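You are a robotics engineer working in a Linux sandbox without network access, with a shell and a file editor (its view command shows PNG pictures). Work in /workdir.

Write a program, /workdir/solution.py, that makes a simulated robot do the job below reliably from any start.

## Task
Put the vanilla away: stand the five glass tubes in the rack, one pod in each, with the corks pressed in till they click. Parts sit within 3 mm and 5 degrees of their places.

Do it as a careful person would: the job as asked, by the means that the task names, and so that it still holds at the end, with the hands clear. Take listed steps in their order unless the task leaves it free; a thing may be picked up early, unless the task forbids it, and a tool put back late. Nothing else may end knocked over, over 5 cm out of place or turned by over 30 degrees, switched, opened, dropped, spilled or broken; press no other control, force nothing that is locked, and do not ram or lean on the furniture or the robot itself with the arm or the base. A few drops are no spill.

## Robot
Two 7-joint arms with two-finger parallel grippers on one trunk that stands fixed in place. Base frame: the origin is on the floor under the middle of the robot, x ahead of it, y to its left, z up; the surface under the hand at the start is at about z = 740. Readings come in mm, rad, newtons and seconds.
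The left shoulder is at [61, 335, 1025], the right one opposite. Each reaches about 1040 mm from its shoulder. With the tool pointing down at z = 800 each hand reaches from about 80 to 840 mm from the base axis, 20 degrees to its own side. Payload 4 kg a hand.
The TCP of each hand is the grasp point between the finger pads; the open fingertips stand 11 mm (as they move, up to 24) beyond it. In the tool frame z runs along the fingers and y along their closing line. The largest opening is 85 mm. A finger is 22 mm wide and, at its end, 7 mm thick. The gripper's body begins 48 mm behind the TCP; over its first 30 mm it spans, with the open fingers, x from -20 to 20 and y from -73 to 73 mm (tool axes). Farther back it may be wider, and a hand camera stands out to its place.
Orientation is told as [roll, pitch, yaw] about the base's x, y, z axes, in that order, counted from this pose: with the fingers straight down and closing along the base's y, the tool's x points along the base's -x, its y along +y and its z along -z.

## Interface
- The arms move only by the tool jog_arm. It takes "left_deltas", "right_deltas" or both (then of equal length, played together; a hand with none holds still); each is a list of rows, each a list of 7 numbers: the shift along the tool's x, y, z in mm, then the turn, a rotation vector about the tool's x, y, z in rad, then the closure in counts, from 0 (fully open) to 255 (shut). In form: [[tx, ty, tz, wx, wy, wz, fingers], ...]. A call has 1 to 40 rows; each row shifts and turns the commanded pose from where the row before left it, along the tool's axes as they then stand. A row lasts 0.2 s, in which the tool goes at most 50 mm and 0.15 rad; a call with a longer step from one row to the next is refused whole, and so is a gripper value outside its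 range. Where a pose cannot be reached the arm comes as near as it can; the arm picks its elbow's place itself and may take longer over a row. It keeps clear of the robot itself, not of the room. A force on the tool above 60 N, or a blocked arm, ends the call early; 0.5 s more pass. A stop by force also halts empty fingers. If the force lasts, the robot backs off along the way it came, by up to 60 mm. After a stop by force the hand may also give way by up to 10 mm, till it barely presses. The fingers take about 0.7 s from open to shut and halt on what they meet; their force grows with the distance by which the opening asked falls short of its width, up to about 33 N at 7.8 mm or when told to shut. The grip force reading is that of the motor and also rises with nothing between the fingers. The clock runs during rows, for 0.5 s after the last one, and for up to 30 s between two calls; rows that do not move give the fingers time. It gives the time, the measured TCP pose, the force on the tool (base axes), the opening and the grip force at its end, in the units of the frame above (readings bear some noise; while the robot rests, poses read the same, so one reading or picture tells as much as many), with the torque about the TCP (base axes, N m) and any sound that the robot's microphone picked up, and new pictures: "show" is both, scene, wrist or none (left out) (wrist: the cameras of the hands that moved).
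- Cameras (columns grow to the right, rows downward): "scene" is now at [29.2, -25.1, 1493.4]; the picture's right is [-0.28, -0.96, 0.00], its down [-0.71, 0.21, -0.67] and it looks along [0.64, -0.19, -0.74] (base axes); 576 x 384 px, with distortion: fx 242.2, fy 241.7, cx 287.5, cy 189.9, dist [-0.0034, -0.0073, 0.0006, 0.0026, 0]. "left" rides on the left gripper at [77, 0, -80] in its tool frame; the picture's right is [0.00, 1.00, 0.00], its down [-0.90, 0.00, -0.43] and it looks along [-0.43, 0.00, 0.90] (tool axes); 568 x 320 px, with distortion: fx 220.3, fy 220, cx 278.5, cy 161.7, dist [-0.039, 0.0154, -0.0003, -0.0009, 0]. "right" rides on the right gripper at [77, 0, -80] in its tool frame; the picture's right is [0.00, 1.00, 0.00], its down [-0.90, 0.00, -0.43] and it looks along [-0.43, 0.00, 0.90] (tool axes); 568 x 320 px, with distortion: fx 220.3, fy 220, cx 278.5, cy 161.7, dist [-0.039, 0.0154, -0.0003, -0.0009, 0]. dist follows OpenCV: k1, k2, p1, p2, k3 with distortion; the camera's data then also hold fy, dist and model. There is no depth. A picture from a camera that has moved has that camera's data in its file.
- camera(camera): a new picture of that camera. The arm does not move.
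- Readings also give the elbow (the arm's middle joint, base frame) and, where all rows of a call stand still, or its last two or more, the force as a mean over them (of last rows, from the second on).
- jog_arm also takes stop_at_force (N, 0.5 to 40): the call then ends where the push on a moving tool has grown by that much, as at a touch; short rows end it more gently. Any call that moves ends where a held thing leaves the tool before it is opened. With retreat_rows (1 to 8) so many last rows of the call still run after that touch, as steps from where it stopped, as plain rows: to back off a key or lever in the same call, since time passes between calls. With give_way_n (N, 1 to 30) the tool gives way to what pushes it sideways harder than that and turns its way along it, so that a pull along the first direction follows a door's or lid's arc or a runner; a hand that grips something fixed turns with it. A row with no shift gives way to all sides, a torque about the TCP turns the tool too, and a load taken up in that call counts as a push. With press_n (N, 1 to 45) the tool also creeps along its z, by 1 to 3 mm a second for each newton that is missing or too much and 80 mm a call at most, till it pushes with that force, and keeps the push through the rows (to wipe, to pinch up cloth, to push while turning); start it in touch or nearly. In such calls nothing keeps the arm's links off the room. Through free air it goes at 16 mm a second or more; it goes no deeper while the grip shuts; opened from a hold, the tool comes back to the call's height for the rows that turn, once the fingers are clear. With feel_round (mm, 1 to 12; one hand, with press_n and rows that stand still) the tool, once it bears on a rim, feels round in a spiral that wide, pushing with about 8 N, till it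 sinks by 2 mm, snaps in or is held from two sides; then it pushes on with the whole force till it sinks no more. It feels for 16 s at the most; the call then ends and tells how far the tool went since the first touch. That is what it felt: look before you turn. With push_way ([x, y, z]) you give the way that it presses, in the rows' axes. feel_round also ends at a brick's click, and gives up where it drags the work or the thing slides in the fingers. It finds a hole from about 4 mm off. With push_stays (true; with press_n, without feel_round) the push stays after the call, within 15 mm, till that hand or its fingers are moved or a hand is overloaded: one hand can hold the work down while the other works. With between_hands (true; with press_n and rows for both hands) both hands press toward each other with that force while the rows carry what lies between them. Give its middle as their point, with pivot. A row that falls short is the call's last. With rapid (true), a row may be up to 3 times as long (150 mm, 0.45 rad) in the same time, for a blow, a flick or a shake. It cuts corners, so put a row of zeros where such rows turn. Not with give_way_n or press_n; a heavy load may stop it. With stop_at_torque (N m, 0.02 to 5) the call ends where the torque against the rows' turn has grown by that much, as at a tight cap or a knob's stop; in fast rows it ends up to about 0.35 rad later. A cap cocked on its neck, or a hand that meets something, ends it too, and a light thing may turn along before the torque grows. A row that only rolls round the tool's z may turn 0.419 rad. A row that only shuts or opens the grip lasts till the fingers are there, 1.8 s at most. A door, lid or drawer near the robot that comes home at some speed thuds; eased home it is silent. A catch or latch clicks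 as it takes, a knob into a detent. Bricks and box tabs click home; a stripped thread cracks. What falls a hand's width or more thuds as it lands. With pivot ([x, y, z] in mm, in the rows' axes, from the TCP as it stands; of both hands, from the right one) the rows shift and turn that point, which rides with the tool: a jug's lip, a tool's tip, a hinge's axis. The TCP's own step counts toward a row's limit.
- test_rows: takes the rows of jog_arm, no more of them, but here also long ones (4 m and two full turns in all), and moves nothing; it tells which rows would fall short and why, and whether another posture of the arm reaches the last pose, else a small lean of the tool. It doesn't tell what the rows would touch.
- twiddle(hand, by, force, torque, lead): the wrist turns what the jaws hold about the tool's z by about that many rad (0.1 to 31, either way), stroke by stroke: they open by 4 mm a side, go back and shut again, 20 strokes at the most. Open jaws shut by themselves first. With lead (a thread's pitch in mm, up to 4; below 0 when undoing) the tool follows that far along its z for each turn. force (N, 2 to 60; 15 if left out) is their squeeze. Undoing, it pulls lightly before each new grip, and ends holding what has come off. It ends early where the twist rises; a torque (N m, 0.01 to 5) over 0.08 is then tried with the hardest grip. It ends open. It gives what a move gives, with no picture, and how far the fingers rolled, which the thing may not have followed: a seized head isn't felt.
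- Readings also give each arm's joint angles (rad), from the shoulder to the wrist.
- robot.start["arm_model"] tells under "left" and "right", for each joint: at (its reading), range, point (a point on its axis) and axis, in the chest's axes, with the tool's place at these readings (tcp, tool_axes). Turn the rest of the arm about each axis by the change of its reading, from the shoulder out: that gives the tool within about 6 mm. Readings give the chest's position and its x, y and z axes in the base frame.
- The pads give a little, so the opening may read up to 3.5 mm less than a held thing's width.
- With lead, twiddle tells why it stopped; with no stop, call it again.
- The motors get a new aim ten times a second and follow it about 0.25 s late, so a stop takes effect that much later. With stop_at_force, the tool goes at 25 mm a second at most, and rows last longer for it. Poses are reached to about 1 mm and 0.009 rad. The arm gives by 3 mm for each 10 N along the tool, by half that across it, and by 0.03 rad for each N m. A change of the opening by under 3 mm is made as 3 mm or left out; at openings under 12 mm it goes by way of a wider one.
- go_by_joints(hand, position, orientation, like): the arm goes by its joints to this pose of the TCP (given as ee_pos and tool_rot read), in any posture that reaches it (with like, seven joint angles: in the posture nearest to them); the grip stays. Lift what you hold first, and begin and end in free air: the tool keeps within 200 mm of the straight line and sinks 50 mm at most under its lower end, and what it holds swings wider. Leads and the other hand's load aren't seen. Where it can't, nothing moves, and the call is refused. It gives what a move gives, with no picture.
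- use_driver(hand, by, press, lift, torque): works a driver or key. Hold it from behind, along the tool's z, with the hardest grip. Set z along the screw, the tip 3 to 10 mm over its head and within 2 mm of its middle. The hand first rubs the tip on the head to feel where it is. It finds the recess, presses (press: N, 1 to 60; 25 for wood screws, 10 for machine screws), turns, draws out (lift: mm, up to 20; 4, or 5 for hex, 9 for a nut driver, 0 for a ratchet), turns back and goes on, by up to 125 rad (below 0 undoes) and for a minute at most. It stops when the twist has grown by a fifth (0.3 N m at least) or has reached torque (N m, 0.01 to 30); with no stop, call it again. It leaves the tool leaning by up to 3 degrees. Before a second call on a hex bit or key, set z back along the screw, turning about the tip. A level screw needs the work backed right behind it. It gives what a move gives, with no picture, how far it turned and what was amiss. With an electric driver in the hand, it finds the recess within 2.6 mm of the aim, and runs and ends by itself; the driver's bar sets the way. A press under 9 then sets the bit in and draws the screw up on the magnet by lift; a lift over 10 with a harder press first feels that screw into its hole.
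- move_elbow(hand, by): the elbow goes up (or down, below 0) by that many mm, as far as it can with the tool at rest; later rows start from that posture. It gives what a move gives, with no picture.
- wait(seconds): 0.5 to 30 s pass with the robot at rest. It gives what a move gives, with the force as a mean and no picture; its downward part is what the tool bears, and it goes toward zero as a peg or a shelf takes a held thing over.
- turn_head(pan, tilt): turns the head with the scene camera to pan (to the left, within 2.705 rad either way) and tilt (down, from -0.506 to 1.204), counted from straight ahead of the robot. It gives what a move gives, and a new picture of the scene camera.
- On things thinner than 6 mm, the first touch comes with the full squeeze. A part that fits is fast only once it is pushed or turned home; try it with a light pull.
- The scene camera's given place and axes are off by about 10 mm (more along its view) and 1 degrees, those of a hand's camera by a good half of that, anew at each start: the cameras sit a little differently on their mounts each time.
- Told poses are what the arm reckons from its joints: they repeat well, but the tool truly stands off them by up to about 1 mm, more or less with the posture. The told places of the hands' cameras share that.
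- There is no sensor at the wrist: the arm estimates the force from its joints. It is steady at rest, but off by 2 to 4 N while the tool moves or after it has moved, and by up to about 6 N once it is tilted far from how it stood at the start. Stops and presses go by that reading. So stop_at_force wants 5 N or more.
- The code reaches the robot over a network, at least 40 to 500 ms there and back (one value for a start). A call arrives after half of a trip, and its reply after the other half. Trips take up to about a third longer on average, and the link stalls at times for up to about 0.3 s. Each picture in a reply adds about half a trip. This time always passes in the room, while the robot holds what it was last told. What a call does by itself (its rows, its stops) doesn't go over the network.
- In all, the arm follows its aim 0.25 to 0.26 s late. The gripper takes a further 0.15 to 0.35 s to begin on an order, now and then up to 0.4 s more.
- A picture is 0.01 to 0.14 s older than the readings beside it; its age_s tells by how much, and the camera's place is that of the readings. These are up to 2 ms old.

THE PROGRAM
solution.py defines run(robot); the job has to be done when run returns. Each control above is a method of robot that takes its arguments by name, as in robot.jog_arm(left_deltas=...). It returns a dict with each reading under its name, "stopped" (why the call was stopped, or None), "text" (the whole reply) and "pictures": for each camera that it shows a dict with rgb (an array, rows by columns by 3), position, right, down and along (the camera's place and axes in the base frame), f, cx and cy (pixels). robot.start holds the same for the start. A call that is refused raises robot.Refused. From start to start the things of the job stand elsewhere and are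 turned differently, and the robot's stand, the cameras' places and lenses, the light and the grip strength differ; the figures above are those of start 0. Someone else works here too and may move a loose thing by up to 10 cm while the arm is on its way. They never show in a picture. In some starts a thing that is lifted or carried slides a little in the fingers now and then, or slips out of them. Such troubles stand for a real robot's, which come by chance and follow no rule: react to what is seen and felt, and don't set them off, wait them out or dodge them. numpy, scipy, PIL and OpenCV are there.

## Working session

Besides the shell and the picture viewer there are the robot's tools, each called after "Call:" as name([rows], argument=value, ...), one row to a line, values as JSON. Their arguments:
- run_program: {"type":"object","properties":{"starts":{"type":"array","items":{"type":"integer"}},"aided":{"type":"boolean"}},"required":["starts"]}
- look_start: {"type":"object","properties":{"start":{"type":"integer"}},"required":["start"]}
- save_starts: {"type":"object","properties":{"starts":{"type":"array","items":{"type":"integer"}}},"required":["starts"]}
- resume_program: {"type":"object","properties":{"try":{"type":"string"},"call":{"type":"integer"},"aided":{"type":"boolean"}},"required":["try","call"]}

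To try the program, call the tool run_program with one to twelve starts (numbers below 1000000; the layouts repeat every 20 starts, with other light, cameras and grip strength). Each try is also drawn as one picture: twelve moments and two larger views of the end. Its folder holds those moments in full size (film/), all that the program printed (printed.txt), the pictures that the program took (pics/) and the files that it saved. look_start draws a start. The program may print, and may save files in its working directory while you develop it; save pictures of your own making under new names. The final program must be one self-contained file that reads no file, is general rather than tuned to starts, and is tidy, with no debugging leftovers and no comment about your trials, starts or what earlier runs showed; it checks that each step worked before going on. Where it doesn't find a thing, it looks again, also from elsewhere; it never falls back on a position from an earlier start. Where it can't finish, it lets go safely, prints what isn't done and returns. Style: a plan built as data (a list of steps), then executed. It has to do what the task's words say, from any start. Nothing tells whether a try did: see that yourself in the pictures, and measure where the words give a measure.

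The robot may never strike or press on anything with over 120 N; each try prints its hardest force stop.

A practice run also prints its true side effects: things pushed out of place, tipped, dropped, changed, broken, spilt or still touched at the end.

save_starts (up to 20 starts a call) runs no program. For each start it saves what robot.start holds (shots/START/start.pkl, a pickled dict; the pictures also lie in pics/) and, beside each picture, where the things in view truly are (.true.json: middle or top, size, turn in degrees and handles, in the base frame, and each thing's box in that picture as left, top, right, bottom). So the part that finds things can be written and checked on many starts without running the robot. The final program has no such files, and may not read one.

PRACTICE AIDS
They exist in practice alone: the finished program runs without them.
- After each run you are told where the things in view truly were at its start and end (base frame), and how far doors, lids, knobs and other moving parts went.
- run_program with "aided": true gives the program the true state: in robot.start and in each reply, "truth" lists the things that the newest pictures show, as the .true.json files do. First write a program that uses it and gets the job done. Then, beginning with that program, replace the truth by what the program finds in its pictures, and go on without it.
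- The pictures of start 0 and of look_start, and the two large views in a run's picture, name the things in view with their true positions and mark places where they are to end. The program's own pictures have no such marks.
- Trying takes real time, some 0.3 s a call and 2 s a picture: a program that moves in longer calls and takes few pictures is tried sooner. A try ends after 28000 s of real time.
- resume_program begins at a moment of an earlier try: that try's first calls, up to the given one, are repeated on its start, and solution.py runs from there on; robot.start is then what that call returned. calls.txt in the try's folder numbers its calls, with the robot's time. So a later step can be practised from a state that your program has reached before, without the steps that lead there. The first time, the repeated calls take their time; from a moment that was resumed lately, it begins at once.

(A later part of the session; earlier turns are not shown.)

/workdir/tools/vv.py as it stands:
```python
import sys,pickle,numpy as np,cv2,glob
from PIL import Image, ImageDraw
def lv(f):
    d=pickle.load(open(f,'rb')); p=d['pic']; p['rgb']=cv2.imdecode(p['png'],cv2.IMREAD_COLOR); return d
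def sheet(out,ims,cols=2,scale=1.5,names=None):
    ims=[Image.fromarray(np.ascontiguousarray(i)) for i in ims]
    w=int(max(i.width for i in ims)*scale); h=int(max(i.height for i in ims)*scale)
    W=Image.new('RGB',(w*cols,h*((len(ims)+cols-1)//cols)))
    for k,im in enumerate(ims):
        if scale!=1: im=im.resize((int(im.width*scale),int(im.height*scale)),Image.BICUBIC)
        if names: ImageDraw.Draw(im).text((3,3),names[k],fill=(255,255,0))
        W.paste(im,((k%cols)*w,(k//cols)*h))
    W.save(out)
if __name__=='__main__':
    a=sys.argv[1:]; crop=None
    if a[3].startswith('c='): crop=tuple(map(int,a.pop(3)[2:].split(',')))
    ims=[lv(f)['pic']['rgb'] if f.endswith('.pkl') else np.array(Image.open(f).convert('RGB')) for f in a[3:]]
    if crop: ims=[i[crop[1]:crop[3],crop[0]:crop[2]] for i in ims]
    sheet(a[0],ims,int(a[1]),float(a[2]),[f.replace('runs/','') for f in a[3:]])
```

Call:
run_program(starts=[124,125,126,127,128,129,130,131,132,133,134,135])

```text
start 124: the program ran to its end; ended at 1081 s after 675 calls; force stops 0; side effects: none; picture: runs/036_start124/film.png
truly, at the start (base frame, mm): tube rack middle [612.0, 72.0, 784.0], turned -96.0 degrees; glass tube middle [608.0, 482.0, 766.0], turned -90.0 degrees; whole vanilla pod middle [685.0, -158.0, 764.0], turned -100.0 degrees; glass tube middle [608.0, 426.0, 766.0], turned -90.0 degrees; whole vanilla pod middle [678.0, -206.0, 764.0], turned -100.0 degrees; glass tube middle [608.0, 370.0, 766.0], turned -90.0 degrees; whole vanilla pod middle [670.0, -253.0, 764.0], turned -100.0 degrees; glass tube middle [608.0, 314.0, 766.0], turned -90.0 degrees; whole vanilla pod middle [662.0, -300.0, 764.0], turned -100.0 degrees; glass tube middle [608.0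, 258.0, 766.0], turned -90.0 degrees; whole vanilla pod middle [654.0, -348.0, 764.0], turned -100.0 degrees; cork stopper middle [549.0, -300.0, 763.0], turned 115.0 degrees; cork stopper middle [428.0, -399.0, 753.0], turned -173.0 degrees; cork stopper middle [584.0, -389.0, 753.0], turned 153.0 degrees; cork stopper middle [450.0, 14.0, 753.0], turned -85.0 degrees; cork stopper middle [654.0, -104.0, 753.0], turned 4.0 degrees
truly, at the end (base frame, mm): tube rack middle [612.0, 72.0, 784.0], turned -96.0 degrees; glass tube middle [622.0, 168.0, 838.0], turned -144.0 degrees; whole vanilla pod middle [605.0, -28.0, 829.0], turned -55.0 degrees; glass tube middle [603.0, -24.0, 838.0], turned -147.0 degrees; whole vanilla pod middle [612.0, 69.0, 829.0], turned -54.0 degrees; glass tube middle [607.0, 25.0, 838.0], turned -142.0 degrees; whole vanilla pod middle [620.0, 117.0, 829.0], turned -51.0 degrees; glass tube middle [612.0, 73.0, 838.0], turned -141.0 degrees; whole vanilla pod middle [625.0, 163.0, 829.0], turned -55.0 degrees; glass tube middle [617.0, 120.0, 838.0], turned -133.0 degrees; whole vanilla pod middle [610.0, 22.0, 829.0], turned -52.0 degrees; cork stopper middle [603.0, -24.0, 920.0], turned 155.0 degrees; cork stopper middle [617.0, 120.0, 920.0], turned -130.0 degrees; cork stopper middle [607.0, 25.0, 920.0], turned -78.0 degrees; cork stopper middle [612.0, 73.0, 920.0], turned -137.0 degrees; cork stopper middle [622.0, 168.0, 920.0], turned -63.0 degrees
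All five tubes are filled and corked.

start 125: the program ran to its end; ended at 1072 s after 654 calls; force stops 0; side effects: none; picture: runs/036_start125/film.png
truly, at the start (base frame, mm): tube rack middle [648.0, 60.0, 784.0], turned -90.0 degrees; glass tube middle [664.0, 481.0, 766.0], turned -79.0 degrees; whole vanilla pod middle [698.0, -150.0, 764.0], turned -90.0 degrees; glass tube middle [675.0, 426.0, 766.0], turned -79.0 degrees; whole vanilla pod middle [698.0, -198.0, 764.0], turned -90.0 degrees; glass tube middle [685.0, 371.0, 766.0], turned -79.0 degrees; whole vanilla pod middle [698.0, -246.0, 764.0], turned -90.0 degrees; glass tube middle [695.0, 316.0, 766.0], turned -79.0 degrees; whole vanilla pod middle [698.0, -294.0, 764.0], turned -90.0 degrees; glass tube middle [706.0, 261.0, 766.0], turned -79.0 degrees; whole vanilla pod middle [698.0, -342.0, 764.0], turned -90.0 degrees; cork stopper middle [587.0, -413.0, 753.0], turned -96.0 degrees; cork stopper middle [635.0, -410.0, 753.0], turned -124.0 degrees; cork stopper middle [549.0, -294.0, 763.0], turned 78.0 degrees; cork stopper middle [720.0, -104.0, 753.0], turned -73.0 degrees; cork stopper middle [758.0, -410.0, 753.0], turned -45.0 degrees
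truly, at the end (base frame, mm): tube rack middle [648.0, 60.0, 784.0], turned -90.0 degrees; glass tube middle [648.0, 61.0, 838.0], turned -138.0 degrees; whole vanilla pod middle [652.0, 9.0, 829.0], turned -45.0 degrees; glass tube middle [648.0, -36.0, 838.0], turned -140.0 degrees; whole vanilla pod middle [651.0, 104.0, 829.0], turned -45.0 degrees; glass tube middle [649.0, 12.0, 838.0], turned -130.0 degrees; whole vanilla pod middle [651.0, -40.0, 829.0], turned -48.0 degrees; glass tube middle [648.0, 156.0, 838.0], turned -135.0 degrees; whole vanilla pod middle [650.0, 56.0, 829.0], turned -45.0 degrees; glass tube middle [648.0, 108.0, 838.0], turned -136.0 degrees; whole vanilla pod middle [648.0, 152.0, 829.0], turned -45.0 degrees; cork stopper middle [648.0, 61.0, 920.0], turned -52.0 degrees; cork stopper middle [648.0, 108.0, 920.0], turned -79.0 degrees; cork stopper middle [648.0, -36.0, 920.0], turned 123.0 degrees; cork stopper middle [649.0, 12.0, 920.0], turned -118.0 degrees; cork stopper middle [648.0, 156.0, 920.0], turned 1.0 degrees
All five tubes are filled and corked.

start 126: the program ran to its end; ended at 1201 s after 702 calls; force stops 0; side effects: none; picture: runs/036_start126/film.png
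truly, at the start (base frame, mm): tube rack middle [622.0, -42.0, 784.0], turned -101.0 degrees; glass tube middle [590.0, 377.0, 766.0], turned -82.0 degrees; whole vanilla pod middle [642.0, -240.0, 764.0], turned -92.0 degrees; glass tube middle [598.0, 322.0, 766.0], turned -82.0 degrees; whole vanilla pod middle [640.0, -288.0, 764.0], turned -92.0 degrees; glass tube middle [605.0, 266.0, 766.0], turned -82.0 degrees; whole vanilla pod middle [639.0, -336.0, 764.0], turned -92.0 degrees; glass tube middle [613.0, 211.0, 766.0], turned -82.0 degrees; whole vanilla pod middle [637.0, -384.0, 764.0], turned -92.0 degrees; glass tube middle [620.0, 155.0, 766.0], turned -82.0 degrees; whole vanilla pod middle [636.0, -432.0, 764.0], turned -92.0 degrees; cork stopper middle [517.0, 50.0, 753.0], turned -54.0 degrees; cork stopper middle [493.0, -223.0, 763.0], turned -78.0 degrees; cork stopper middle [457.0, -374.0, 753.0], turned -6.0 degrees; cork stopper middle [525.0, -506.0, 753.0], turned -128.0 degrees; cork stopper middle [702.0, -513.0, 753.0], turned 36.0 degrees
truly, at the end (base frame, mm): tube rack middle [623.0, -42.0, 784.0], turned -101.0 degrees; glass tube middle [614.0, -89.0, 838.0], turned -146.0 degrees; whole vanilla pod middle [641.0, 50.0, 829.0], turned -56.0 degrees; glass tube middle [605.0, -136.0, 838.0], turned -147.0 degrees; whole vanilla pod middle [636.0, 3.0, 829.0], turned -58.0 degrees; glass tube middle [623.0, -42.0, 838.0], turned -146.0 degrees; whole vanilla pod middle [608.0, -139.0, 829.0], turned -58.0 degrees; glass tube middle [633.0, 5.0, 838.0], turned -145.0 degrees; whole vanilla pod middle [617.0, -93.0, 829.0], turned -56.0 degrees; glass tube middle [642.0, 52.0, 838.0], turned -146.0 degrees; whole vanilla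 pod middle [626.0, -45.0, 829.0], turned -56.0 degrees; cork stopper middle [642.0, 52.0, 920.0], turned -22.0 degrees; cork stopper middle [605.0, -136.0, 920.0], turned -45.0 degrees; cork stopper middle [614.0, -89.0, 920.0], turned 23.0 degrees; cork stopper middle [633.0, 5.0, 920.0], turned -92.0 degrees; cork stopper middle [623.0, -42.0, 920.0], turned 69.0 degrees
set a cork in tube 3: the cork has been moved
All five tubes are filled and corked.

start 127: the program did not end by itself; ended at 99 s after 63 calls; force stops 0; side effects: none; picture: runs/036_start127/film.png
truly, at the start (base frame, mm): tube rack middle [550.0, 49.0, 784.0], turned -104.0 degrees; glass tube middle [571.0, 473.0, 766.0], turned -94.0 degrees; whole vanilla pod middle [598.0, -150.0, 764.0], turned -90.0 degrees; glass tube middle [567.0, 417.0, 766.0], turned -94.0 degrees; whole vanilla pod middle [598.0, -198.0, 764.0], turned -90.0 degrees; glass tube middle [563.0, 361.0, 766.0], turned -94.0 degrees; whole vanilla pod middle [598.0, -246.0, 764.0], turned -90.0 degrees; glass tube middle [558.0, 305.0, 766.0], turned -94.0 degrees; whole vanilla pod middle [598.0, -294.0, 764.0], turned -90.0 degrees; glass tube middle [554.0, 250.0, 766.0], turned -94.0 degrees; whole vanilla pod middle [598.0, -342.0, 764.0], turned -90.0 degrees; cork stopper middle [433.0, -87.0, 753.0], turned -6.0 degrees; cork stopper middle [463.0, -413.0, 753.0], turned 157.0 degrees; cork stopper middle [417.0, 37.0, 753.0], turned -123.0 degrees; cork stopper middle [539.0, -409.0, 753.0], turned -27.0 degrees; cork stopper middle [386.0, -229.0, 753.0], turned 14.0 degrees
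truly, at the end (base frame, mm): tube rack middle [550.0, 49.0, 784.0], turned -104.0 degrees; glass tube middle [571.0, 473.0, 766.0], turned -94.0 degrees; whole vanilla pod middle [598.0, -150.0, 764.0], turned -90.0 degrees; glass tube middle [567.0, 417.0, 766.0], turned -94.0 degrees; whole vanilla pod middle [598.0, -198.0, 764.0], turned -90.0 degrees; glass tube middle [563.0, 361.0, 766.0], turned -94.0 degrees; whole vanilla pod middle [598.0, -246.0, 764.0], turned -90.0 degrees; glass tube middle [558.0, 305.0, 766.0], turned -94.0 degrees; whole vanilla pod middle [598.0, -294.0, 764.0], turned -90.0 degrees; glass tube middle [554.0, 250.0, 766.0], turned -94.0 degrees; whole vanilla pod middle [598.0, -342.0, 764.0], turned -90.0 degrees; cork stopper middle [433.0, -87.0, 753.0], turned -6.0 degrees; cork stopper middle [463.0, -413.0, 753.0], turned 157.0 degrees; cork stopper middle [417.0, 37.0, 753.0], turned -123.0 degrees; cork stopper middle [539.0, -409.0, 753.0], turned -27.0 degrees; cork stopper middle [386.0, -229.0, 753.0], turned 14.0 degrees

start 128: the program ran to its end; ended at 1357 s after 739 calls; force stops 0; side effects: none; picture: runs/036_start128/film.png
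truly, at the start (base frame, mm): tube rack middle [601.0, -38.0, 784.0], turned -95.0 degrees; glass tube middle [592.0, 383.0, 766.0], turned -89.0 degrees; whole vanilla pod middle [632.0, -258.0, 764.0], turned -93.0 degrees; glass tube middle [594.0, 327.0, 766.0], turned -89.0 degrees; whole vanilla pod middle [629.0, -306.0, 764.0], turned -93.0 degrees; glass tube middle [595.0, 271.0, 766.0], turned -89.0 degrees; whole vanilla pod middle [627.0, -354.0, 764.0], turned -93.0 degrees; glass tube middle [596.0, 215.0, 766.0], turned -89.0 degrees; whole vanilla pod middle [625.0, -402.0, 764.0], turned -93.0 degrees; glass tube middle [598.0, 159.0, 766.0], turned -89.0 degrees; whole vanilla pod middle [623.0, -449.0, 764.0], turned -93.0 degrees; cork stopper middle [481.0, -487.0, 753.0], turned -38.0 degrees; cork stopper middle [425.0, -44.0, 753.0], turned 22.0 degrees; cork stopper middle [694.0, -187.0, 753.0], turned -84.0 degrees; cork stopper middle [473.0, -233.0, 763.0], turned 78.0 degrees; cork stopper middle [414.0, -170.0, 753.0], turned -104.0 degrees
truly, at the end (base frame, mm): tube rack middle [539.0, -63.0, 784.0], turned -94.0 degrees; glass tube middle [535.0, -111.0, 838.0], turned -135.0 degrees; whole vanilla pod middle [545.0, 29.0, 829.0], turned -49.0 degrees; glass tube middle [545.0, 33.0, 838.0], turned -139.0 degrees; whole vanilla pod middle [543.0, -18.0, 829.0], turned -73.0 degrees; glass tube middle [539.0, -64.0, 838.0], turned -140.0 degrees; whole vanilla pod middle [536.0, -66.0, 829.0], turned -96.0 degrees; glass tube middle [532.0, -159.0, 838.0], turned -148.0 degrees; whole vanilla pod middle [534.0, -163.0, 829.0], turned -39.0 degrees; glass tube middle [542.0, -16.0, 838.0], turned -145.0 degrees; whole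 vanilla pod middle [539.0, -113.0, 829.0], turned -29.0 degrees; cork stopper middle [532.0, -159.0, 920.0], turned -87.0 degrees; cork stopper middle [542.0, -16.0, 920.0], turned 63.0 degrees; cork stopper middle [539.0, -64.0, 920.0], turned -43.0 degrees; cork stopper middle [535.0, -111.0, 920.0], turned 120.0 degrees; cork stopper middle [545.0, 33.0, 920.0], turned -61.0 degrees
stand a tube in hole 1: the rack has been moved
All five tubes are filled and corked.

start 129: the program ran to its end; ended at 1092 s after 662 calls; force stops 0; side effects: none; picture: runs/036_start129/film.png
truly, at the start (base frame, mm): tube rack middle [606.0, 5.0, 784.0], turned -89.0 degrees; glass tube middle [654.0, 437.0, 766.0], turned -95.0 degrees; whole vanilla pod middle [648.0, -200.0, 764.0], turned -90.0 degrees; glass tube middle [649.0, 381.0, 766.0], turned -95.0 degrees; whole vanilla pod middle [648.0, -248.0, 764.0], turned -90.0 degrees; glass tube middle [644.0, 325.0, 766.0], turned -95.0 degrees; whole vanilla pod middle [648.0, -296.0, 764.0], turned -90.0 degrees; glass tube middle [639.0, 270.0, 766.0], turned -95.0 degrees; whole vanilla pod middle [648.0, -344.0, 764.0], turned -90.0 degrees; glass tube middle [634.0, 214.0, 766.0], turned -95.0 degrees; whole vanilla pod middle [648.0, -392.0, 764.0], turned -90.0 degrees; cork stopper middle [466.0, -375.0, 753.0], turned -31.0 degrees; cork stopper middle [453.0, -293.0, 753.0], turned 171.0 degrees; cork stopper middle [671.0, -468.0, 753.0], turned -124.0 degrees; cork stopper middle [517.0, -134.0, 753.0], turned 2.0 degrees; cork stopper middle [589.0, -166.0, 763.0], turned -18.0 degrees
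truly, at the end (base frame, mm): tube rack middle [606.0, 5.0, 784.0], turned -89.0 degrees; glass tube middle [604.0, 101.0, 838.0], turned -134.0 degrees; whole vanilla pod middle [611.0, -94.0, 829.0], turned -47.0 degrees; glass tube middle [606.0, -42.0, 838.0], turned -135.0 degrees; whole vanilla pod middle [610.0, -46.0, 829.0], turned -47.0 degrees; glass tube middle [605.0, 53.0, 838.0], turned -135.0 degrees; whole vanilla pod middle [606.0, 2.0, 829.0], turned -44.0 degrees; glass tube middle [606.0, 6.0, 838.0], turned -134.0 degrees; whole vanilla pod middle [608.0, 98.0, 829.0], turned -44.0 degrees; glass tube middle [607.0, -91.0, 838.0], turned -132.0 degrees; whole vanilla pod middle [604.0, 49.0, 829.0], turned -44.0 degrees; cork stopper middle [607.0, -42.0, 920.0], turned 14.0 degrees; cork stopper middle [606.0, 6.0, 920.0], turned -144.0 degrees; cork stopper middle [604.0, 101.0, 920.0], turned -78.0 degrees; cork stopper middle [605.0, 53.0, 920.0], turned 47.0 degrees; cork stopper middle [607.0, -91.0, 920.0], turned -92.0 degrees
All five tubes are filled and corked.

start 130: the program ran to its end; ended at 1175 s after 692 calls; force stops 0; side effects: none; picture: runs/036_start130/film.png
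truly, at the start (base frame, mm): tube rack middle [540.0, -54.0, 784.0], turned -89.0 degrees; glass tube middle [561.0, 380.0, 766.0], turned -81.0 degrees; whole vanilla pod middle [604.0, -247.0, 764.0], turned -91.0 degrees; glass tube middle [570.0, 324.0, 766.0], turned -81.0 degrees; whole vanilla pod middle [604.0, -295.0, 764.0], turned -91.0 degrees; glass tube middle [579.0, 269.0, 766.0], turned -81.0 degrees; whole vanilla pod middle [603.0, -343.0, 764.0], turned -91.0 degrees; glass tube middle [588.0, 214.0, 766.0], turned -81.0 degrees; whole vanilla pod middle [602.0, -391.0, 764.0], turned -91.0 degrees; glass tube middle [597.0, 159.0, 766.0], turned -81.0 degrees; whole vanilla pod middle [602.0, -439.0, 764.0], turned -91.0 degrees; cork stopper middle [496.0, -336.0, 763.0], turned -38.0 degrees; cork stopper middle [628.0, -163.0, 753.0], turned -97.0 degrees; cork stopper middle [422.0, -332.0, 753.0], turned -81.0 degrees; cork stopper middle [436.0, -174.0, 753.0], turned -21.0 degrees; cork stopper middle [423.0, -513.0, 753.0], turned 23.0 degrees
truly, at the end (base frame, mm): tube rack middle [540.0, -54.0, 784.0], turned -89.0 degrees; glass tube middle [539.0, -6.0, 838.0], turned -135.0 degrees; whole vanilla pod middle [541.0, -58.0, 829.0], turned -89.0 degrees; glass tube middle [542.0, -150.0, 838.0], turned -143.0 degrees; whole vanilla pod middle [540.0, -11.0, 829.0], turned -88.0 degrees; glass tube middle [540.0, -54.0, 838.0], turned -135.0 degrees; whole vanilla pod middle [543.0, -105.0, 829.0], turned -34.0 degrees; glass tube middle [538.0, 42.0, 838.0], turned -144.0 degrees; whole vanilla pod middle [541.0, -154.0, 829.0], turned -61.0 degrees; glass tube middle [540.0, -102.0, 838.0], turned -135.0 degrees; whole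 vanilla pod middle [538.0, 38.0, 829.0], turned -44.0 degrees; cork stopper middle [542.0, -150.0, 920.0], turned 8.0 degrees; cork stopper middle [540.0, -54.0, 920.0], turned -81.0 degrees; cork stopper middle [540.0, -102.0, 920.0], turned -35.0 degrees; cork stopper middle [539.0, -6.0, 920.0], turned 24.0 degrees; cork stopper middle [538.0, 42.0, 920.0], turned 60.0 degrees
set a cork in tube 5: the cork has been moved
All five tubes are filled and corked.

start 131: the program ran to its end; ended at 1838 s after 931 calls; force stops 0; side effects: none; picture: runs/036_start131/film.png
truly, at the start (base frame, mm): tube rack middle [565.0, 2.0, 784.0], turned -90.0 degrees; glass tube middle [575.0, 437.0, 766.0], turned -94.0 degrees; whole vanilla pod middle [627.0, -194.0, 764.0], turned -88.0 degrees; glass tube middle [571.0, 381.0, 766.0], turned -94.0 degrees; whole vanilla pod middle [629.0, -242.0, 764.0], turned -88.0 degrees; glass tube middle [567.0, 325.0, 766.0], turned -94.0 degrees; whole vanilla pod middle [631.0, -290.0, 764.0], turned -88.0 degrees; glass tube middle [563.0, 269.0, 766.0], turned -94.0 degrees; whole vanilla pod middle [632.0, -338.0, 764.0], turned -88.0 degrees; glass tube middle [559.0, 213.0, 766.0], turned -94.0 degrees; whole vanilla pod middle [634.0, -386.0, 764.0], turned -88.0 degrees; cork stopper middle [656.0, -18.0, 753.0], turned -149.0 degrees; cork stopper middle [649.0, -89.0, 753.0], turned 99.0 degrees; cork stopper middle [614.0, -447.0, 753.0], turned -179.0 degrees; cork stopper middle [391.0, -174.0, 753.0], turned -38.0 degrees; cork stopper middle [529.0, -422.0, 763.0], turned -54.0 degrees
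truly, at the end (base frame, mm): tube rack middle [565.0, 2.0, 784.0], turned -90.0 degrees; glass tube middle [565.0, 51.0, 838.0], turned -137.0 degrees; whole vanilla pod middle [568.0, 47.0, 829.0], turned -45.0 degrees; glass tube middle [566.0, -95.0, 838.0], turned -142.0 degrees; whole vanilla pod middle [568.0, -97.0, 829.0], turned -49.0 degrees; glass tube middle [565.0, 3.0, 838.0], turned -131.0 degrees; whole vanilla pod middle [565.0, -49.0, 829.0], turned -45.0 degrees; glass tube middle [565.0, 98.0, 838.0], turned -134.0 degrees; whole vanilla pod middle [568.0, 0.0, 829.0], turned -44.0 degrees; glass tube middle [565.0, -46.0, 838.0], turned -130.0 degrees; whole vanilla pod middle [564.0, 94.0, 829.0], turned -45.0 degrees; cork stopper middle [565.0, -46.0, 920.0], turned -164.0 degrees; cork stopper middle [565.0, 3.0, 920.0], turned 24.0 degrees; cork stopper middle [565.0, 98.0, 920.0], turned -97.0 degrees; cork stopper middle [565.0, 51.0, 920.0], turned 1.0 degrees; cork stopper middle [566.0, -95.0, 920.0], turned -9.0 degrees
set a cork in tube 4: the rack is not where it was seen
set a cork in tube 4: the rack is not where it was seen
set a cork in tube 4: the rack is not where it was seen
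set a cork in tube 4: the rack is not where it was seen
All five tubes are filled and corked.

start 132: the program ran to its end; ended at 1288 s after 800 calls; force stops 0; side effects: none; picture: runs/036_start132/film.png
truly, at the start (base frame, mm): tube rack middle [540.0, -37.0, 784.0], turned -93.0 degrees; glass tube middle [618.0, 388.0, 766.0], turned -102.0 degrees; whole vanilla pod middle [604.0, -256.0, 764.0], turned -77.0 degrees; glass tube middle [607.0, 333.0, 766.0], turned -102.0 degrees; whole vanilla pod middle [615.0, -303.0, 764.0], turned -77.0 degrees; glass tube middle [595.0, 278.0, 766.0], turned -102.0 degrees; whole vanilla pod middle [625.0, -349.0, 764.0], turned -77.0 degrees; glass tube middle [583.0, 223.0, 766.0], turned -102.0 degrees; whole vanilla pod middle [636.0, -396.0, 764.0], turned -77.0 degrees; glass tube middle [572.0, 169.0, 766.0], turned -102.0 degrees; whole vanilla pod middle [647.0, -443.0, 764.0], turned -77.0 degrees; cork stopper middle [476.0, -363.0, 763.0], turned -116.0 degrees; cork stopper middle [655.0, -111.0, 753.0], turned -93.0 degrees; cork stopper middle [426.0, -302.0, 753.0], turned 37.0 degrees; cork stopper middle [486.0, -308.0, 763.0], turned -19.0 degrees; cork stopper middle [549.0, -517.0, 753.0], turned -151.0 degrees
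truly, at the end (base frame, mm): tube rack middle [540.0, -37.0, 784.0], turned -93.0 degrees; glass tube middle [535.0, -133.0, 838.0], turned -147.0 degrees; whole vanilla pod middle [541.0, -88.0, 829.0], turned -40.0 degrees; glass tube middle [537.0, -85.0, 838.0], turned -137.0 degrees; whole vanilla pod middle [541.0, -42.0, 829.0], turned -93.0 degrees; glass tube middle [540.0, -38.0, 838.0], turned -140.0 degrees; whole vanilla pod middle [538.0, -136.0, 829.0], turned -35.0 degrees; glass tube middle [542.0, 11.0, 838.0], turned -139.0 degrees; whole vanilla pod middle [539.0, 8.0, 829.0], turned -73.0 degrees; glass tube middle [544.0, 58.0, 838.0], turned -147.0 degrees; whole vanilla pod middle [547.0, 54.0, 829.0], turned -47.0 degrees; cork stopper middle [537.0, -85.0, 920.0], turned -75.0 degrees; cork stopper middle [544.0, 58.0, 920.0], turned 164.0 degrees; cork stopper middle [540.0, -38.0, 920.0], turned 78.0 degrees; cork stopper middle [535.0, -133.0, 920.0], turned 29.0 degrees; cork stopper middle [542.0, 11.0, 920.0], turned 165.0 degrees
set a cork in tube 1: the cork has been moved
set a cork in tube 5: the cork slipped out of the right hand
All five tubes are filled and corked.

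start 133: the program ran to its end; ended at 1109 s after 673 calls; force stops 0; side effects: none; picture: runs/036_start133/film.png
truly, at the start (base frame, mm): tube rack middle [598.0, 10.0, 784.0], turned -90.0 degrees; glass tube middle [627.0, 425.0, 766.0], turned -83.0 degrees; whole vanilla pod middle [648.0, -200.0, 764.0], turned -90.0 degrees; glass tube middle [634.0, 369.0, 766.0], turned -83.0 degrees; whole vanilla pod middle [648.0, -248.0, 764.0], turned -90.0 degrees; glass tube middle [641.0, 314.0, 766.0], turned -83.0 degrees; whole vanilla pod middle [648.0, -296.0, 764.0], turned -90.0 degrees; glass tube middle [647.0, 258.0, 766.0], turned -83.0 degrees; whole vanilla pod middle [648.0, -344.0, 764.0], turned -90.0 degrees; glass tube middle [654.0, 202.0, 766.0], turned -83.0 degrees; whole vanilla pod middle [648.0, -392.0, 764.0], turned -90.0 degrees; cork stopper middle [547.0, -371.0, 763.0], turned 102.0 degrees; cork stopper middle [490.0, -452.0, 753.0], turned 167.0 degrees; cork stopper middle [601.0, -467.0, 753.0], turned 116.0 degrees; cork stopper middle [672.0, -88.0, 753.0], turned 105.0 degrees; cork stopper middle [437.0, -212.0, 753.0], turned -2.0 degrees
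truly, at the end (base frame, mm): tube rack middle [598.0, 10.0, 784.0], turned -90.0 degrees; glass tube middle [598.0, -38.0, 838.0], turned -136.0 degrees; whole vanilla pod middle [601.0, -41.0, 829.0], turned -46.0 degrees; glass tube middle [598.0, 58.0, 838.0], turned -135.0 degrees; whole vanilla pod middle [599.0, 102.0, 829.0], turned -44.0 degrees; glass tube middle [598.0, 10.0, 838.0], turned -137.0 degrees; whole vanilla pod middle [602.0, 55.0, 829.0], turned -45.0 degrees; glass tube middle [598.0, 106.0, 838.0], turned -134.0 degrees; whole vanilla pod middle [598.0, -88.0, 829.0], turned -48.0 degrees; glass tube middle [599.0, -86.0, 838.0], turned -140.0 degrees; whole vanilla pod middle [602.0, 7.0, 829.0], turned -44.0 degrees; cork stopper middle [599.0, -86.0, 920.0], turned 147.0 degrees; cork stopper middle [598.0, 106.0, 920.0], turned -123.0 degrees; cork stopper middle [598.0, 10.0, 920.0], turned 173.0 degrees; cork stopper middle [598.0, -38.0, 920.0], turned 30.0 degrees; cork stopper middle [598.0, 58.0, 920.0], turned 43.0 degrees
All five tubes are filled and corked.

start 134: the program ran to its end; ended at 1349 s after 718 calls; force stops 0; side effects: none; picture: runs/036_start134/film.png
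truly, at the start (base frame, mm): tube rack middle [604.0, 116.0, 784.0], turned -90.0 degrees; glass tube middle [632.0, 538.0, 766.0], turned -96.0 degrees; whole vanilla pod middle [676.0, -92.0, 764.0], turned -92.0 degrees; glass tube middle [626.0, 482.0, 766.0], turned -96.0 degrees; whole vanilla pod middle [674.0, -140.0, 764.0], turned -92.0 degrees; glass tube middle [621.0, 427.0, 766.0], turned -96.0 degrees; whole vanilla pod middle [672.0, -188.0, 764.0], turned -92.0 degrees; glass tube middle [615.0, 371.0, 766.0], turned -96.0 degrees; whole vanilla pod middle [671.0, -236.0, 764.0], turned -92.0 degrees; glass tube middle [609.0, 315.0, 766.0], turned -96.0 degrees; whole vanilla pod middle [669.0, -284.0, 764.0], turned -92.0 degrees; cork stopper middle [457.0, 3.0, 753.0], turned 122.0 degrees; cork stopper middle [705.0, 106.0, 753.0], turned 102.0 degrees; cork stopper middle [415.0, -230.0, 753.0], turned 70.0 degrees; cork stopper middle [456.0, 68.0, 753.0], turned -106.0 degrees; cork stopper middle [488.0, -117.0, 753.0], turned -79.0 degrees
truly, at the end (base frame, mm): tube rack middle [604.0, 116.0, 784.0], turned -90.0 degrees; glass tube middle [604.0, 164.0, 838.0], turned -138.0 degrees; whole vanilla pod middle [608.0, 17.0, 829.0], turned -45.0 degrees; glass tube middle [604.0, 116.0, 838.0], turned -138.0 degrees; whole vanilla pod middle [604.0, 160.0, 829.0], turned -44.0 degrees; glass tube middle [605.0, 20.0, 838.0], turned -139.0 degrees; whole vanilla pod middle [604.0, 64.0, 829.0], turned -44.0 degrees; glass tube middle [605.0, 68.0, 838.0], turned -137.0 degrees; whole vanilla pod middle [604.0, 112.0, 829.0], turned -45.0 degrees; glass tube middle [604.0, 212.0, 838.0], turned -135.0 degrees; whole vanilla pod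 middle [607.0, 208.0, 829.0], turned -45.0 degrees; cork stopper middle [605.0, 20.0, 920.0], turned 78.0 degrees; cork stopper middle [604.0, 164.0, 920.0], turned 87.0 degrees; cork stopper middle [604.0, 212.0, 920.0], turned 145.0 degrees; cork stopper middle [604.0, 116.0, 920.0], turned -151.0 degrees; cork stopper middle [605.0, 68.0, 920.0], turned -40.0 degrees
set a cork in tube 1: the cork has been moved
All five tubes are filled and corked.

start 135: the program ran to its end; ended at 1082 s after 638 calls; force stops 0; side effects: none; picture: runs/036_start135/film.png
truly, at the start (base frame, mm): tube rack middle [626.0, -101.0, 784.0], turned -86.0 degrees; glass tube middle [611.0, 323.0, 766.0], turned -87.0 degrees; whole vanilla pod middle [658.0, -302.0, 764.0], turned -90.0 degrees; glass tube middle [613.0, 268.0, 766.0], turned -87.0 degrees; whole vanilla pod middle [658.0, -350.0, 764.0], turned -90.0 degrees; glass tube middle [616.0, 212.0, 766.0], turned -87.0 degrees; whole vanilla pod middle [659.0, -398.0, 764.0], turned -90.0 degrees; glass tube middle [618.0, 156.0, 766.0], turned -87.0 degrees; whole vanilla pod middle [659.0, -446.0, 764.0], turned -90.0 degrees; glass tube middle [621.0, 100.0, 766.0], turned -87.0 degrees; whole vanilla pod middle [659.0, -494.0, 764.0], turned -90.0 degrees; cork stopper middle [498.0, -448.0, 763.0], turned -89.0 degrees; cork stopper middle [508.0, -178.0, 753.0], turned -1.0 degrees; cork stopper middle [488.0, -239.0, 753.0], turned -58.0 degrees; cork stopper middle [460.0, -155.0, 753.0], turned -114.0 degrees; cork stopper middle [454.0, -385.0, 753.0], turned 44.0 degrees
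truly, at the end (base frame, mm): tube rack middle [626.0, -101.0, 784.0], turned -86.0 degrees; glass tube middle [633.0, -196.0, 838.0], turned -135.0 degrees; whole vanilla pod middle [619.0, -9.0, 829.0], turned -41.0 degrees; glass tube middle [622.0, -53.0, 838.0], turned -134.0 degrees; whole vanilla pod middle [626.0, -56.0, 829.0], turned -40.0 degrees; glass tube middle [626.0, -100.0, 838.0], turned -135.0 degrees; whole vanilla pod middle [628.0, -103.0, 829.0], turned -46.0 degrees; glass tube middle [629.0, -149.0, 838.0], turned -133.0 degrees; whole vanilla pod middle [636.0, -199.0, 829.0], turned -46.0 degrees; glass tube middle [618.0, -5.0, 838.0], turned -131.0 degrees; whole vanilla pod middle [629.0, -153.0, 829.0], turned -40.0 degrees; cork stopper middle [633.0, -196.0, 920.0], turned -40.0 degrees; cork stopper middle [622.0, -53.0, 920.0], turned 48.0 degrees; cork stopper middle [618.0, -5.0, 920.0], turned -70.0 degrees; cork stopper middle [626.0, -100.0, 920.0], turned -64.0 degrees; cork stopper middle [629.0, -149.0, 920.0], turned 93.0 degrees
All five tubes are filled and corked.
```

```bash
cd /workdir; ls -la --time-style=full-iso runs/036_start127 runs/036_start127/pics | head -70; cat runs/036_start127/printed.txt; tail -30 runs/036_start127/calls.txt | cut -c1-200; nproc; free -g
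```

```text
runs/036_start127:
total 1552
drwxr-xr-x   4 agent agent    4096 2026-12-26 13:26:23.854197559 +0000 .
drwxr-xr-x 185 agent agent    4096 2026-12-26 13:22:06.962185278 +0000 ..
-rw-r--r--   1 agent agent    1175 1970-01-01 00:00:00.000000000 +0000 calls.txt
drwxr-xr-x   2 agent agent    4096 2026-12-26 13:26:23.342197534 +0000 film
-rw-r--r--   1 agent agent 1486492 1970-01-01 00:00:00.000000000 +0000 film.png
drwxr-xr-x   2 agent agent    4096 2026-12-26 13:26:10.794196935 +0000 pics
-rw-r--r--   1 agent agent       0 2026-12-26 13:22:00.735753013 +0000 printed.txt
-rw-r--r--   1 agent agent   78745 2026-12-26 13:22:00.217499431 +0000 solution.py

runs/036_start127/pics:
total 3604
drwxr-xr-x 2 agent agent   4096 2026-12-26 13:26:10.794196935 +0000 .
drwxr-xr-x 4 agent agent   4096 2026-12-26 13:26:23.854197559 +0000 ..
-rw-r--r-- 1 agent agent    268 1970-01-01 00:00:00.000000000 +0000 000_left.json
-rw-r--r-- 1 agent agent 257544 1970-01-01 00:00:00.000000000 +0000 000_left.png
-rw-r--r-- 1 agent agent    272 1970-01-01 00:00:00.000000000 +0000 000_right.json
-rw-r--r-- 1 agent agent 221618 1970-01-01 00:00:00.000000000 +0000 000_right.png
-rw-r--r-- 1 agent agent    272 1970-01-01 00:00:00.000000000 +0000 000_scene.json
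-rw-r--r-- 1 agent agent 346056 1970-01-01 00:00:00.000000000 +0000 000_scene.png
-rw-r--r-- 1 agent agent    276 1970-01-01 00:00:00.000000000 +0000 013_left.json
-rw-r--r-- 1 agent agent 245841 1970-01-01 00:00:00.000000000 +0000 013_left.png
-rw-r--r-- 1 agent agent    269 1970-01-01 00:00:00.000000000 +0000 022_left.json
-rw-r--r-- 1 agent agent 247964 1970-01-01 00:00:00.000000000 +0000 022_left.png
-rw-r--r-- 1 agent agent    266 1970-01-01 00:00:00.000000000 +0000 025_left.json
-rw-r--r-- 1 agent agent 261399 1970-01-01 00:00:00.000000000 +0000 025_left.png
-rw-r--r-- 1 agent agent    270 1970-01-01 00:00:00.000000000 +0000 029_left.json
-rw-r--r-- 1 agent agent 254930 1970-01-01 00:00:00.000000000 +0000 029_left.png
-rw-r--r-- 1 agent agent    268 1970-01-01 00:00:00.000000000 +0000 032_left.json
-rw-r--r-- 1 agent agent 243428 1970-01-01 00:00:00.000000000 +0000 032_left.png
-rw-r--r-- 1 agent agent    270 1970-01-01 00:00:00.000000000 +0000 040_left.json
-rw-r--r-- 1 agent agent 244471 1970-01-01 00:00:00.000000000 +0000 040_left.png
-rw-r--r-- 1 agent agent    269 1970-01-01 00:00:00.000000000 +0000 052_right.json
-rw-r--r-- 1 agent agent 205118 1970-01-01 00:00:00.000000000 +0000 052_right.png
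-rw-r--r-- 1 agent agent    270 1970-01-01 00:00:00.000000000 +0000 061_right.json
-rw-r--r-- 1 agent agent 211998 1970-01-01 00:00:00.000000000 +0000 061_right.png
-rw-r--r-- 1 agent agent    271 1970-01-01 00:00:00.000000000 +0000 064_right.json
-rw-r--r-- 1 agent agent 228986 1970-01-01 00:00:00.000000000 +0000 064_right.png
-rw-r--r-- 1 agent agent    267 1970-01-01 00:00:00.000000000 +0000 068_right.json
-rw-r--r-- 1 agent agent 216951 1970-01-01 00:00:00.000000000 +0000 068_right.png
-rw-r--r-- 1 agent agent    267 1970-01-01 00:00:00.000000000 +0000 071_right.json
-rw-r--r-- 1 agent agent 202399 1970-01-01 00:00:00.000000000 +0000 071_right.png
-rw-r--r-- 1 agent agent    261 1970-01-01 00:00:00.000000000 +0000 079_right.json
-rw-r--r-- 1 agent agent 204112 1970-01-01 00:00:00.000000000 +0000 079_right.png
34 58.0 s jog_arm
35 60.1 s go_by_joints
36 63.3 s go_by_joints
37 65.3 s go_by_joints
38 66.3 s jog_arm
39 67.6 s jog_arm
40 68.6 s jog_arm
41 68.9 s camera
42 71.6 s jog_arm
43 73.7 s jog_arm
44 76.2 s go_by_joints
45 78.1 s go_by_joints
46 79.6 s jog_arm
47 80.6 s jog_arm
48 80.8 s camera
49 83.1 s jog_arm
50 84.1 s jog_arm
51 84.4 s camera
52 86.2 s jog_arm
53 87.2 s jog_arm
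54 87.5 s camera
55 89.2 s jog_arm
56 90.1 s jog_arm
57 90.5 s camera
58 92.7 s jog_arm
59 94.1 s jog_arm
60 96.5 s go_by_joints
61 98.0 s jog_arm
62 98.9 s jog_arm
63 99.2 s camera
2
               total        used        free      shared  buff/cache   available
Mem:               3           0           2           0           1           3
Swap:              0           0           0
```

View /workdir/runs/036_start127/film.png

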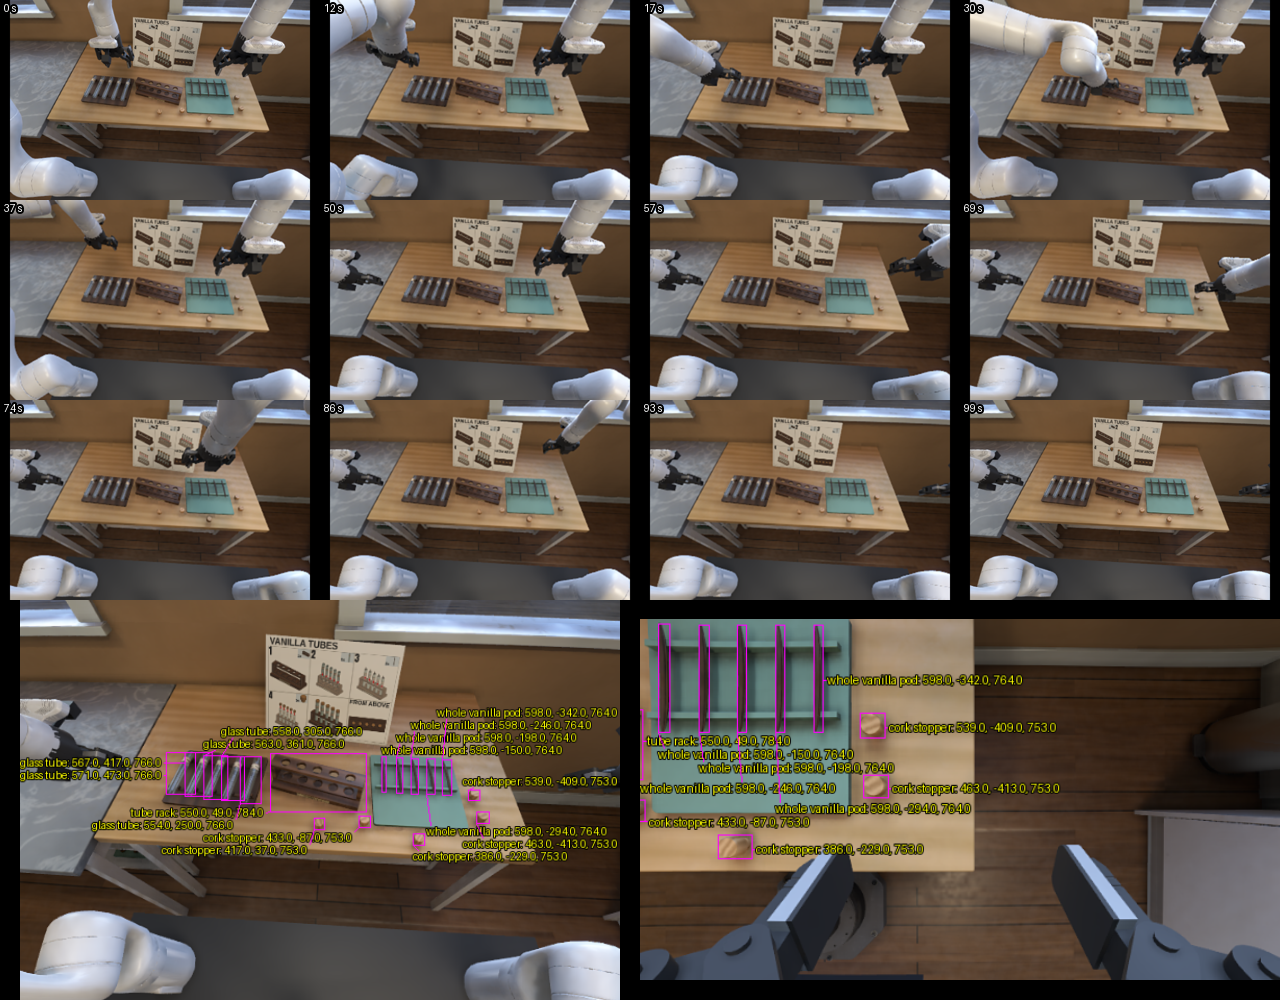

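```bash
cd /workdir && cat tools/lib.py; cat tools/surveys.py | head -60; cat tools/corktest.py | head -70
```

```text
import sys,glob,json,time,os; sys.path.insert(0,'/workdir/tools')
from vv import *
for _f in sorted(glob.glob('/workdir/src/[a-w]_*.py')): exec(compile(open(_f).read(),_f,'exec'))
np.set_printoptions(suppress=True,precision=2,linewidth=200)
RUNS=[2,3,4,5,7,8,9,10,11,12,13]
def files(n,pat): return sorted(glob.glob(f'/workdir/runs/008_start{n}/v*_{pat}.pkl'))
def true_rack(d):
    t=[t for t in d['truth'] if t['name']=='tube rack'][0]; return Fixture('rack',at_height(t['centre'],TABLE),t['yaw']+90)
def draw(view,edges_list,scale=3,crop=None,gain=None):
    im=view.rgb.copy(); 
    if crop is not None: x0,y0,x1,y1=crop; im=im[y0:y1,x0:x1]
    else: x0=y0=0
    if gain is None: gain=min(2.5,230/np.percentile(im,98))
    im=cv2.resize(np.clip(im*gain,0,255).astype(np.uint8),None,fx=scale,fy=scale,interpolation=cv2.INTER_CUBIC)
    for e,col in edges_list:
        for p in view.project(e[:,0] if e.ndim==3 else e):
            q=(p-[x0,y0]+.5)*scale-.5
            if np.abs(q).max()<5000: cv2.circle(im,(int(round(q[0]*8)),int(round(q[1]*8))),9,col,-1,cv2.LINE_AA,3)
    return im
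def around(view,P,r):
    u,v=view.project(np.array(P,float)); u=int(np.clip(u,r,view.size[0]-r)); v=int(np.clip(v,r,view.size[1]-r)); return (u-r,v-r,u+r,v+r)
def tool_pose(d,side):
    r=d['readings']; return np.array(r[side+'_ee_pos']),Rotation.from_euler('xyz',r[side+'_tool_rot']).as_matrix()@TOOL_AT_REST
def mounts(): return pickle.load(open('/workdir/out/mounts.pkl','rb'))
def plane_img(v,o,u,w,ur,wr,res):
    a=np.arange(ur[0],ur[1],res); b=np.arange(wr[0],wr[1],res)
    return lookup(v.rgb,v.project(np.array(o,float)+a[None,:,None]*u+b[:,None,None]*w))
def gridded(im,ur,vr,res,step=10,gain=None):
    if gain is None: gain=230/np.percentile(im,99)
    im=np.ascontiguousarray(np.clip(im*gain,0,255).astype(np.uint8))
    for u in range(int(np.ceil(ur[0]/step))*step,int(np.ceil(ur[1])),step):
        x=int(round((u-ur[0])/res)); im[:,x:x+1][::4]=(0,255,255); cv2.putText(im,str(u),(x+1,10),0,0.36,(255,255,0))
    for v in range(int(np.ceil(vr[0]/step))*step,int(np.ceil(vr[1])),step):
        y=int(round((v-vr[0])/res)); im[y:y+1,::4]=(0,255,255); cv2.putText(im,str(v),(1,y-1),0,0.36,(255,255,0))
    return im
def hand_view(d,mount=np.zeros(6)):
    return View(d['pic'],d['cam'],tool_pose(d,d['cam']),d['readings'][d['cam']+'_width'],mount)
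KIND = {'glass tube': 'tube', 'whole vanilla pod': 'pod', 'cork stopper': 'cork'}
def true_parts(d,kind=None):
    out=[]
    for t in d['truth']:
        k=KIND.get(t['name'])
        if k and kind in (None,k):
            c=np.array(t['centre']); a=math.radians(t['tilt']); c[2]=np.mean(t['foot_top_z']); out.append((k,c,heading(t['yaw']+90)*math.sin(a)+UP*math.cos(a),t))
    return out
def tp(P):
    k,c,a,t=P; return Part.resting(k,c,t['yaw']+90,t['tilt'])
def fit_part(P,views,spread,reaches=(3,3,2,2,1.2,1.2,.8,.8)):
    seen=[v.sees(P.edges(v.eye)[:,0],[P]) for v in views]
    x=align(views,lambda x:[P.shifted(x).edges(v.eye)[s] for v,s in zip(views,seen)],spread,reaches); Q=P.shifted(x)
    return Q,x,[float(v.support(Q.edges(v.eye)[s]).mean()) for v,s in zip(views,seen)]
def rfiles(run,pat='*'): return sorted(glob.glob(f'/workdir/runs/{run}/v{pat}.pkl'))
def load(f):
    d=lv(f); st=d['state']; sc=Scene(); sc.fixtures={k:Fixture(**v) for k,v in st['fixtures'].items()}; sc.loose=[Part(**p) for p in st['loose']]; sc.placed=st['placed']
    d['held']={h:(Part(**p).from_tool(*tool_pose(d,h)) if p else None) for h,p in st['held'].items()}
    return d,hand_view(d,st['mount']),sc
def seen_edges(t,v,solids=()):
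    e=t.edges(v.eye); return e[v.sees(e[:,0],[t,*solids])]
# index of recorded surveys: (run, files, mounts, fixtures, placed, true loose parts)
exec(open('/workdir/tools/lib.py').read())
num=lambda f:int(os.path.basename(f)[1:5])
out=[]; first={}
for run in sorted(os.listdir('/workdir/runs')):
    if run[:3] not in ('011','012','015','022','023','025','026','027'): continue
    allf=rfiles(run); groups=[]; prev=False
    for f in allf:
        s='_survey_' in f
        if s and (not prev or (f.endswith('left.pkl') and groups[-1][-1].endswith('right.pkl'))): groups.append([])
        if s: groups[-1].append(f)
        prev=s
    M={}
    try:
        for f in [f for f in allf if '_take_' in f or '_witness_' in f][:6]:
            d=lv(f); M.setdefault(d['cam'],d['state']['mount']); st0=d['state']
    except Exception as e: print(run,e); continue
    if len(M)<2: print(run,'no mounts'); continue
    for gi,g in enumerate(groups):
        if len(g)<8: continue
        D=[lv(f) for f in g]; st=st0 if gi==0 else D[-1]['state']
        if 'table' not in st['fixtures']: continue
        T=[]
        for d in D:
            if d['truth']:
                for P in true_parts(d):
                    if P[1][2]<800 and P[1][2]>735 and all(dist(P[1],Q[1])>3 for Q in T): T.append(P)
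        lay=int(run.split('start')[1])%20
        if gi==0:
            if T: first[lay]=T
            else: T=first.get(lay,[])
            if run[:3] >= '000': g=g+[f for f in allf if '_calibrate_' in f][:8]
        if not T: continue
        out.append(dict(run=run,gi=gi,files=g,mounts=M,fixtures=st['fixtures'],placed=set() if gi==0 else st['placed'],truth=T))
pickle.dump(out,open('/workdir/out/surveys.pkl','wb')); print(len(out),sum(s['gi']==0 for s in out))
# corktest.py name part nparts [patchfile]: candidates of each recorded survey, with labels
exec(open('/workdir/tools/lib.py').read())
cv2.setNumThreads(1)
name,part,nparts=sys.argv[1],int(sys.argv[2]),int(sys.argv[3])
if len(sys.argv)>4: exec(open(sys.argv[4]).read())
S=pickle.load(open('/workdir/out/surveys.pkl','rb'))
last={}
for s in S: last[s['run']]=s['gi']
S=[s for s in S if s['gi']==0 or (s['gi']==last[s['run']] and s['run'][:3] in ('012','015','022','027','025'))]
if os.environ.get('ONLY'): S=[s for s in S if any(s['run'].endswith(o) for o in os.environ['ONLY'].split(','))]
_pr,_id=proposals,Scene.identify; REC=[]
def proposals(*a):
    r=_pr(*a); REC.extend([m,rough.centre] for m,rough in r); return r
def identify(self,rough,*a):
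    r=_id(self,rough,*a)
    for e in REC:
        if e[1] is rough.centre: e+= [r[1],r[0].centre,angle(r[0].axis,UP)]
    return r
Scene.identify=identify
res=[]
for s in S[part::nparts]:
    V=[hand_view(d,s['mounts'][d['cam']]) for d in map(lv,s['files'])]
    sc=Scene(); sc.fixtures={k:Fixture(**v) for k,v in s['fixtures'].items()}; sc.placed=s['placed']
    T=[P for P in s['truth'] if P[0]=='cork']; REC.clear(); t0=time.process_time()
    found=sc.find_parts(V,'cork',len(T))
    ok=[min(dist(P[1][:2],p.centre[:2]) for P in T)<9 for p in found]
    res.append(dict(run=s['run'],gi=s['gi'],n=len(T),ok=ok,cpu=time.process_time()-t0,clip=max((v.rgb[...,0]>250).mean() for v in V),
      cands=[dict(match=e[0],sup=e[2],c=e[3],tilt=e[4],d=min(dist(P[1][:2],e[3][:2]) for P in T),tt=min(T,key=lambda P:dist(P[1][:2],e[3][:2]))[3]['tilt']) for e in REC if len(e)>2]))
pickle.dump(res,open(f'/workdir/out/ct_{name}_{part}.pkl','wb'))
```

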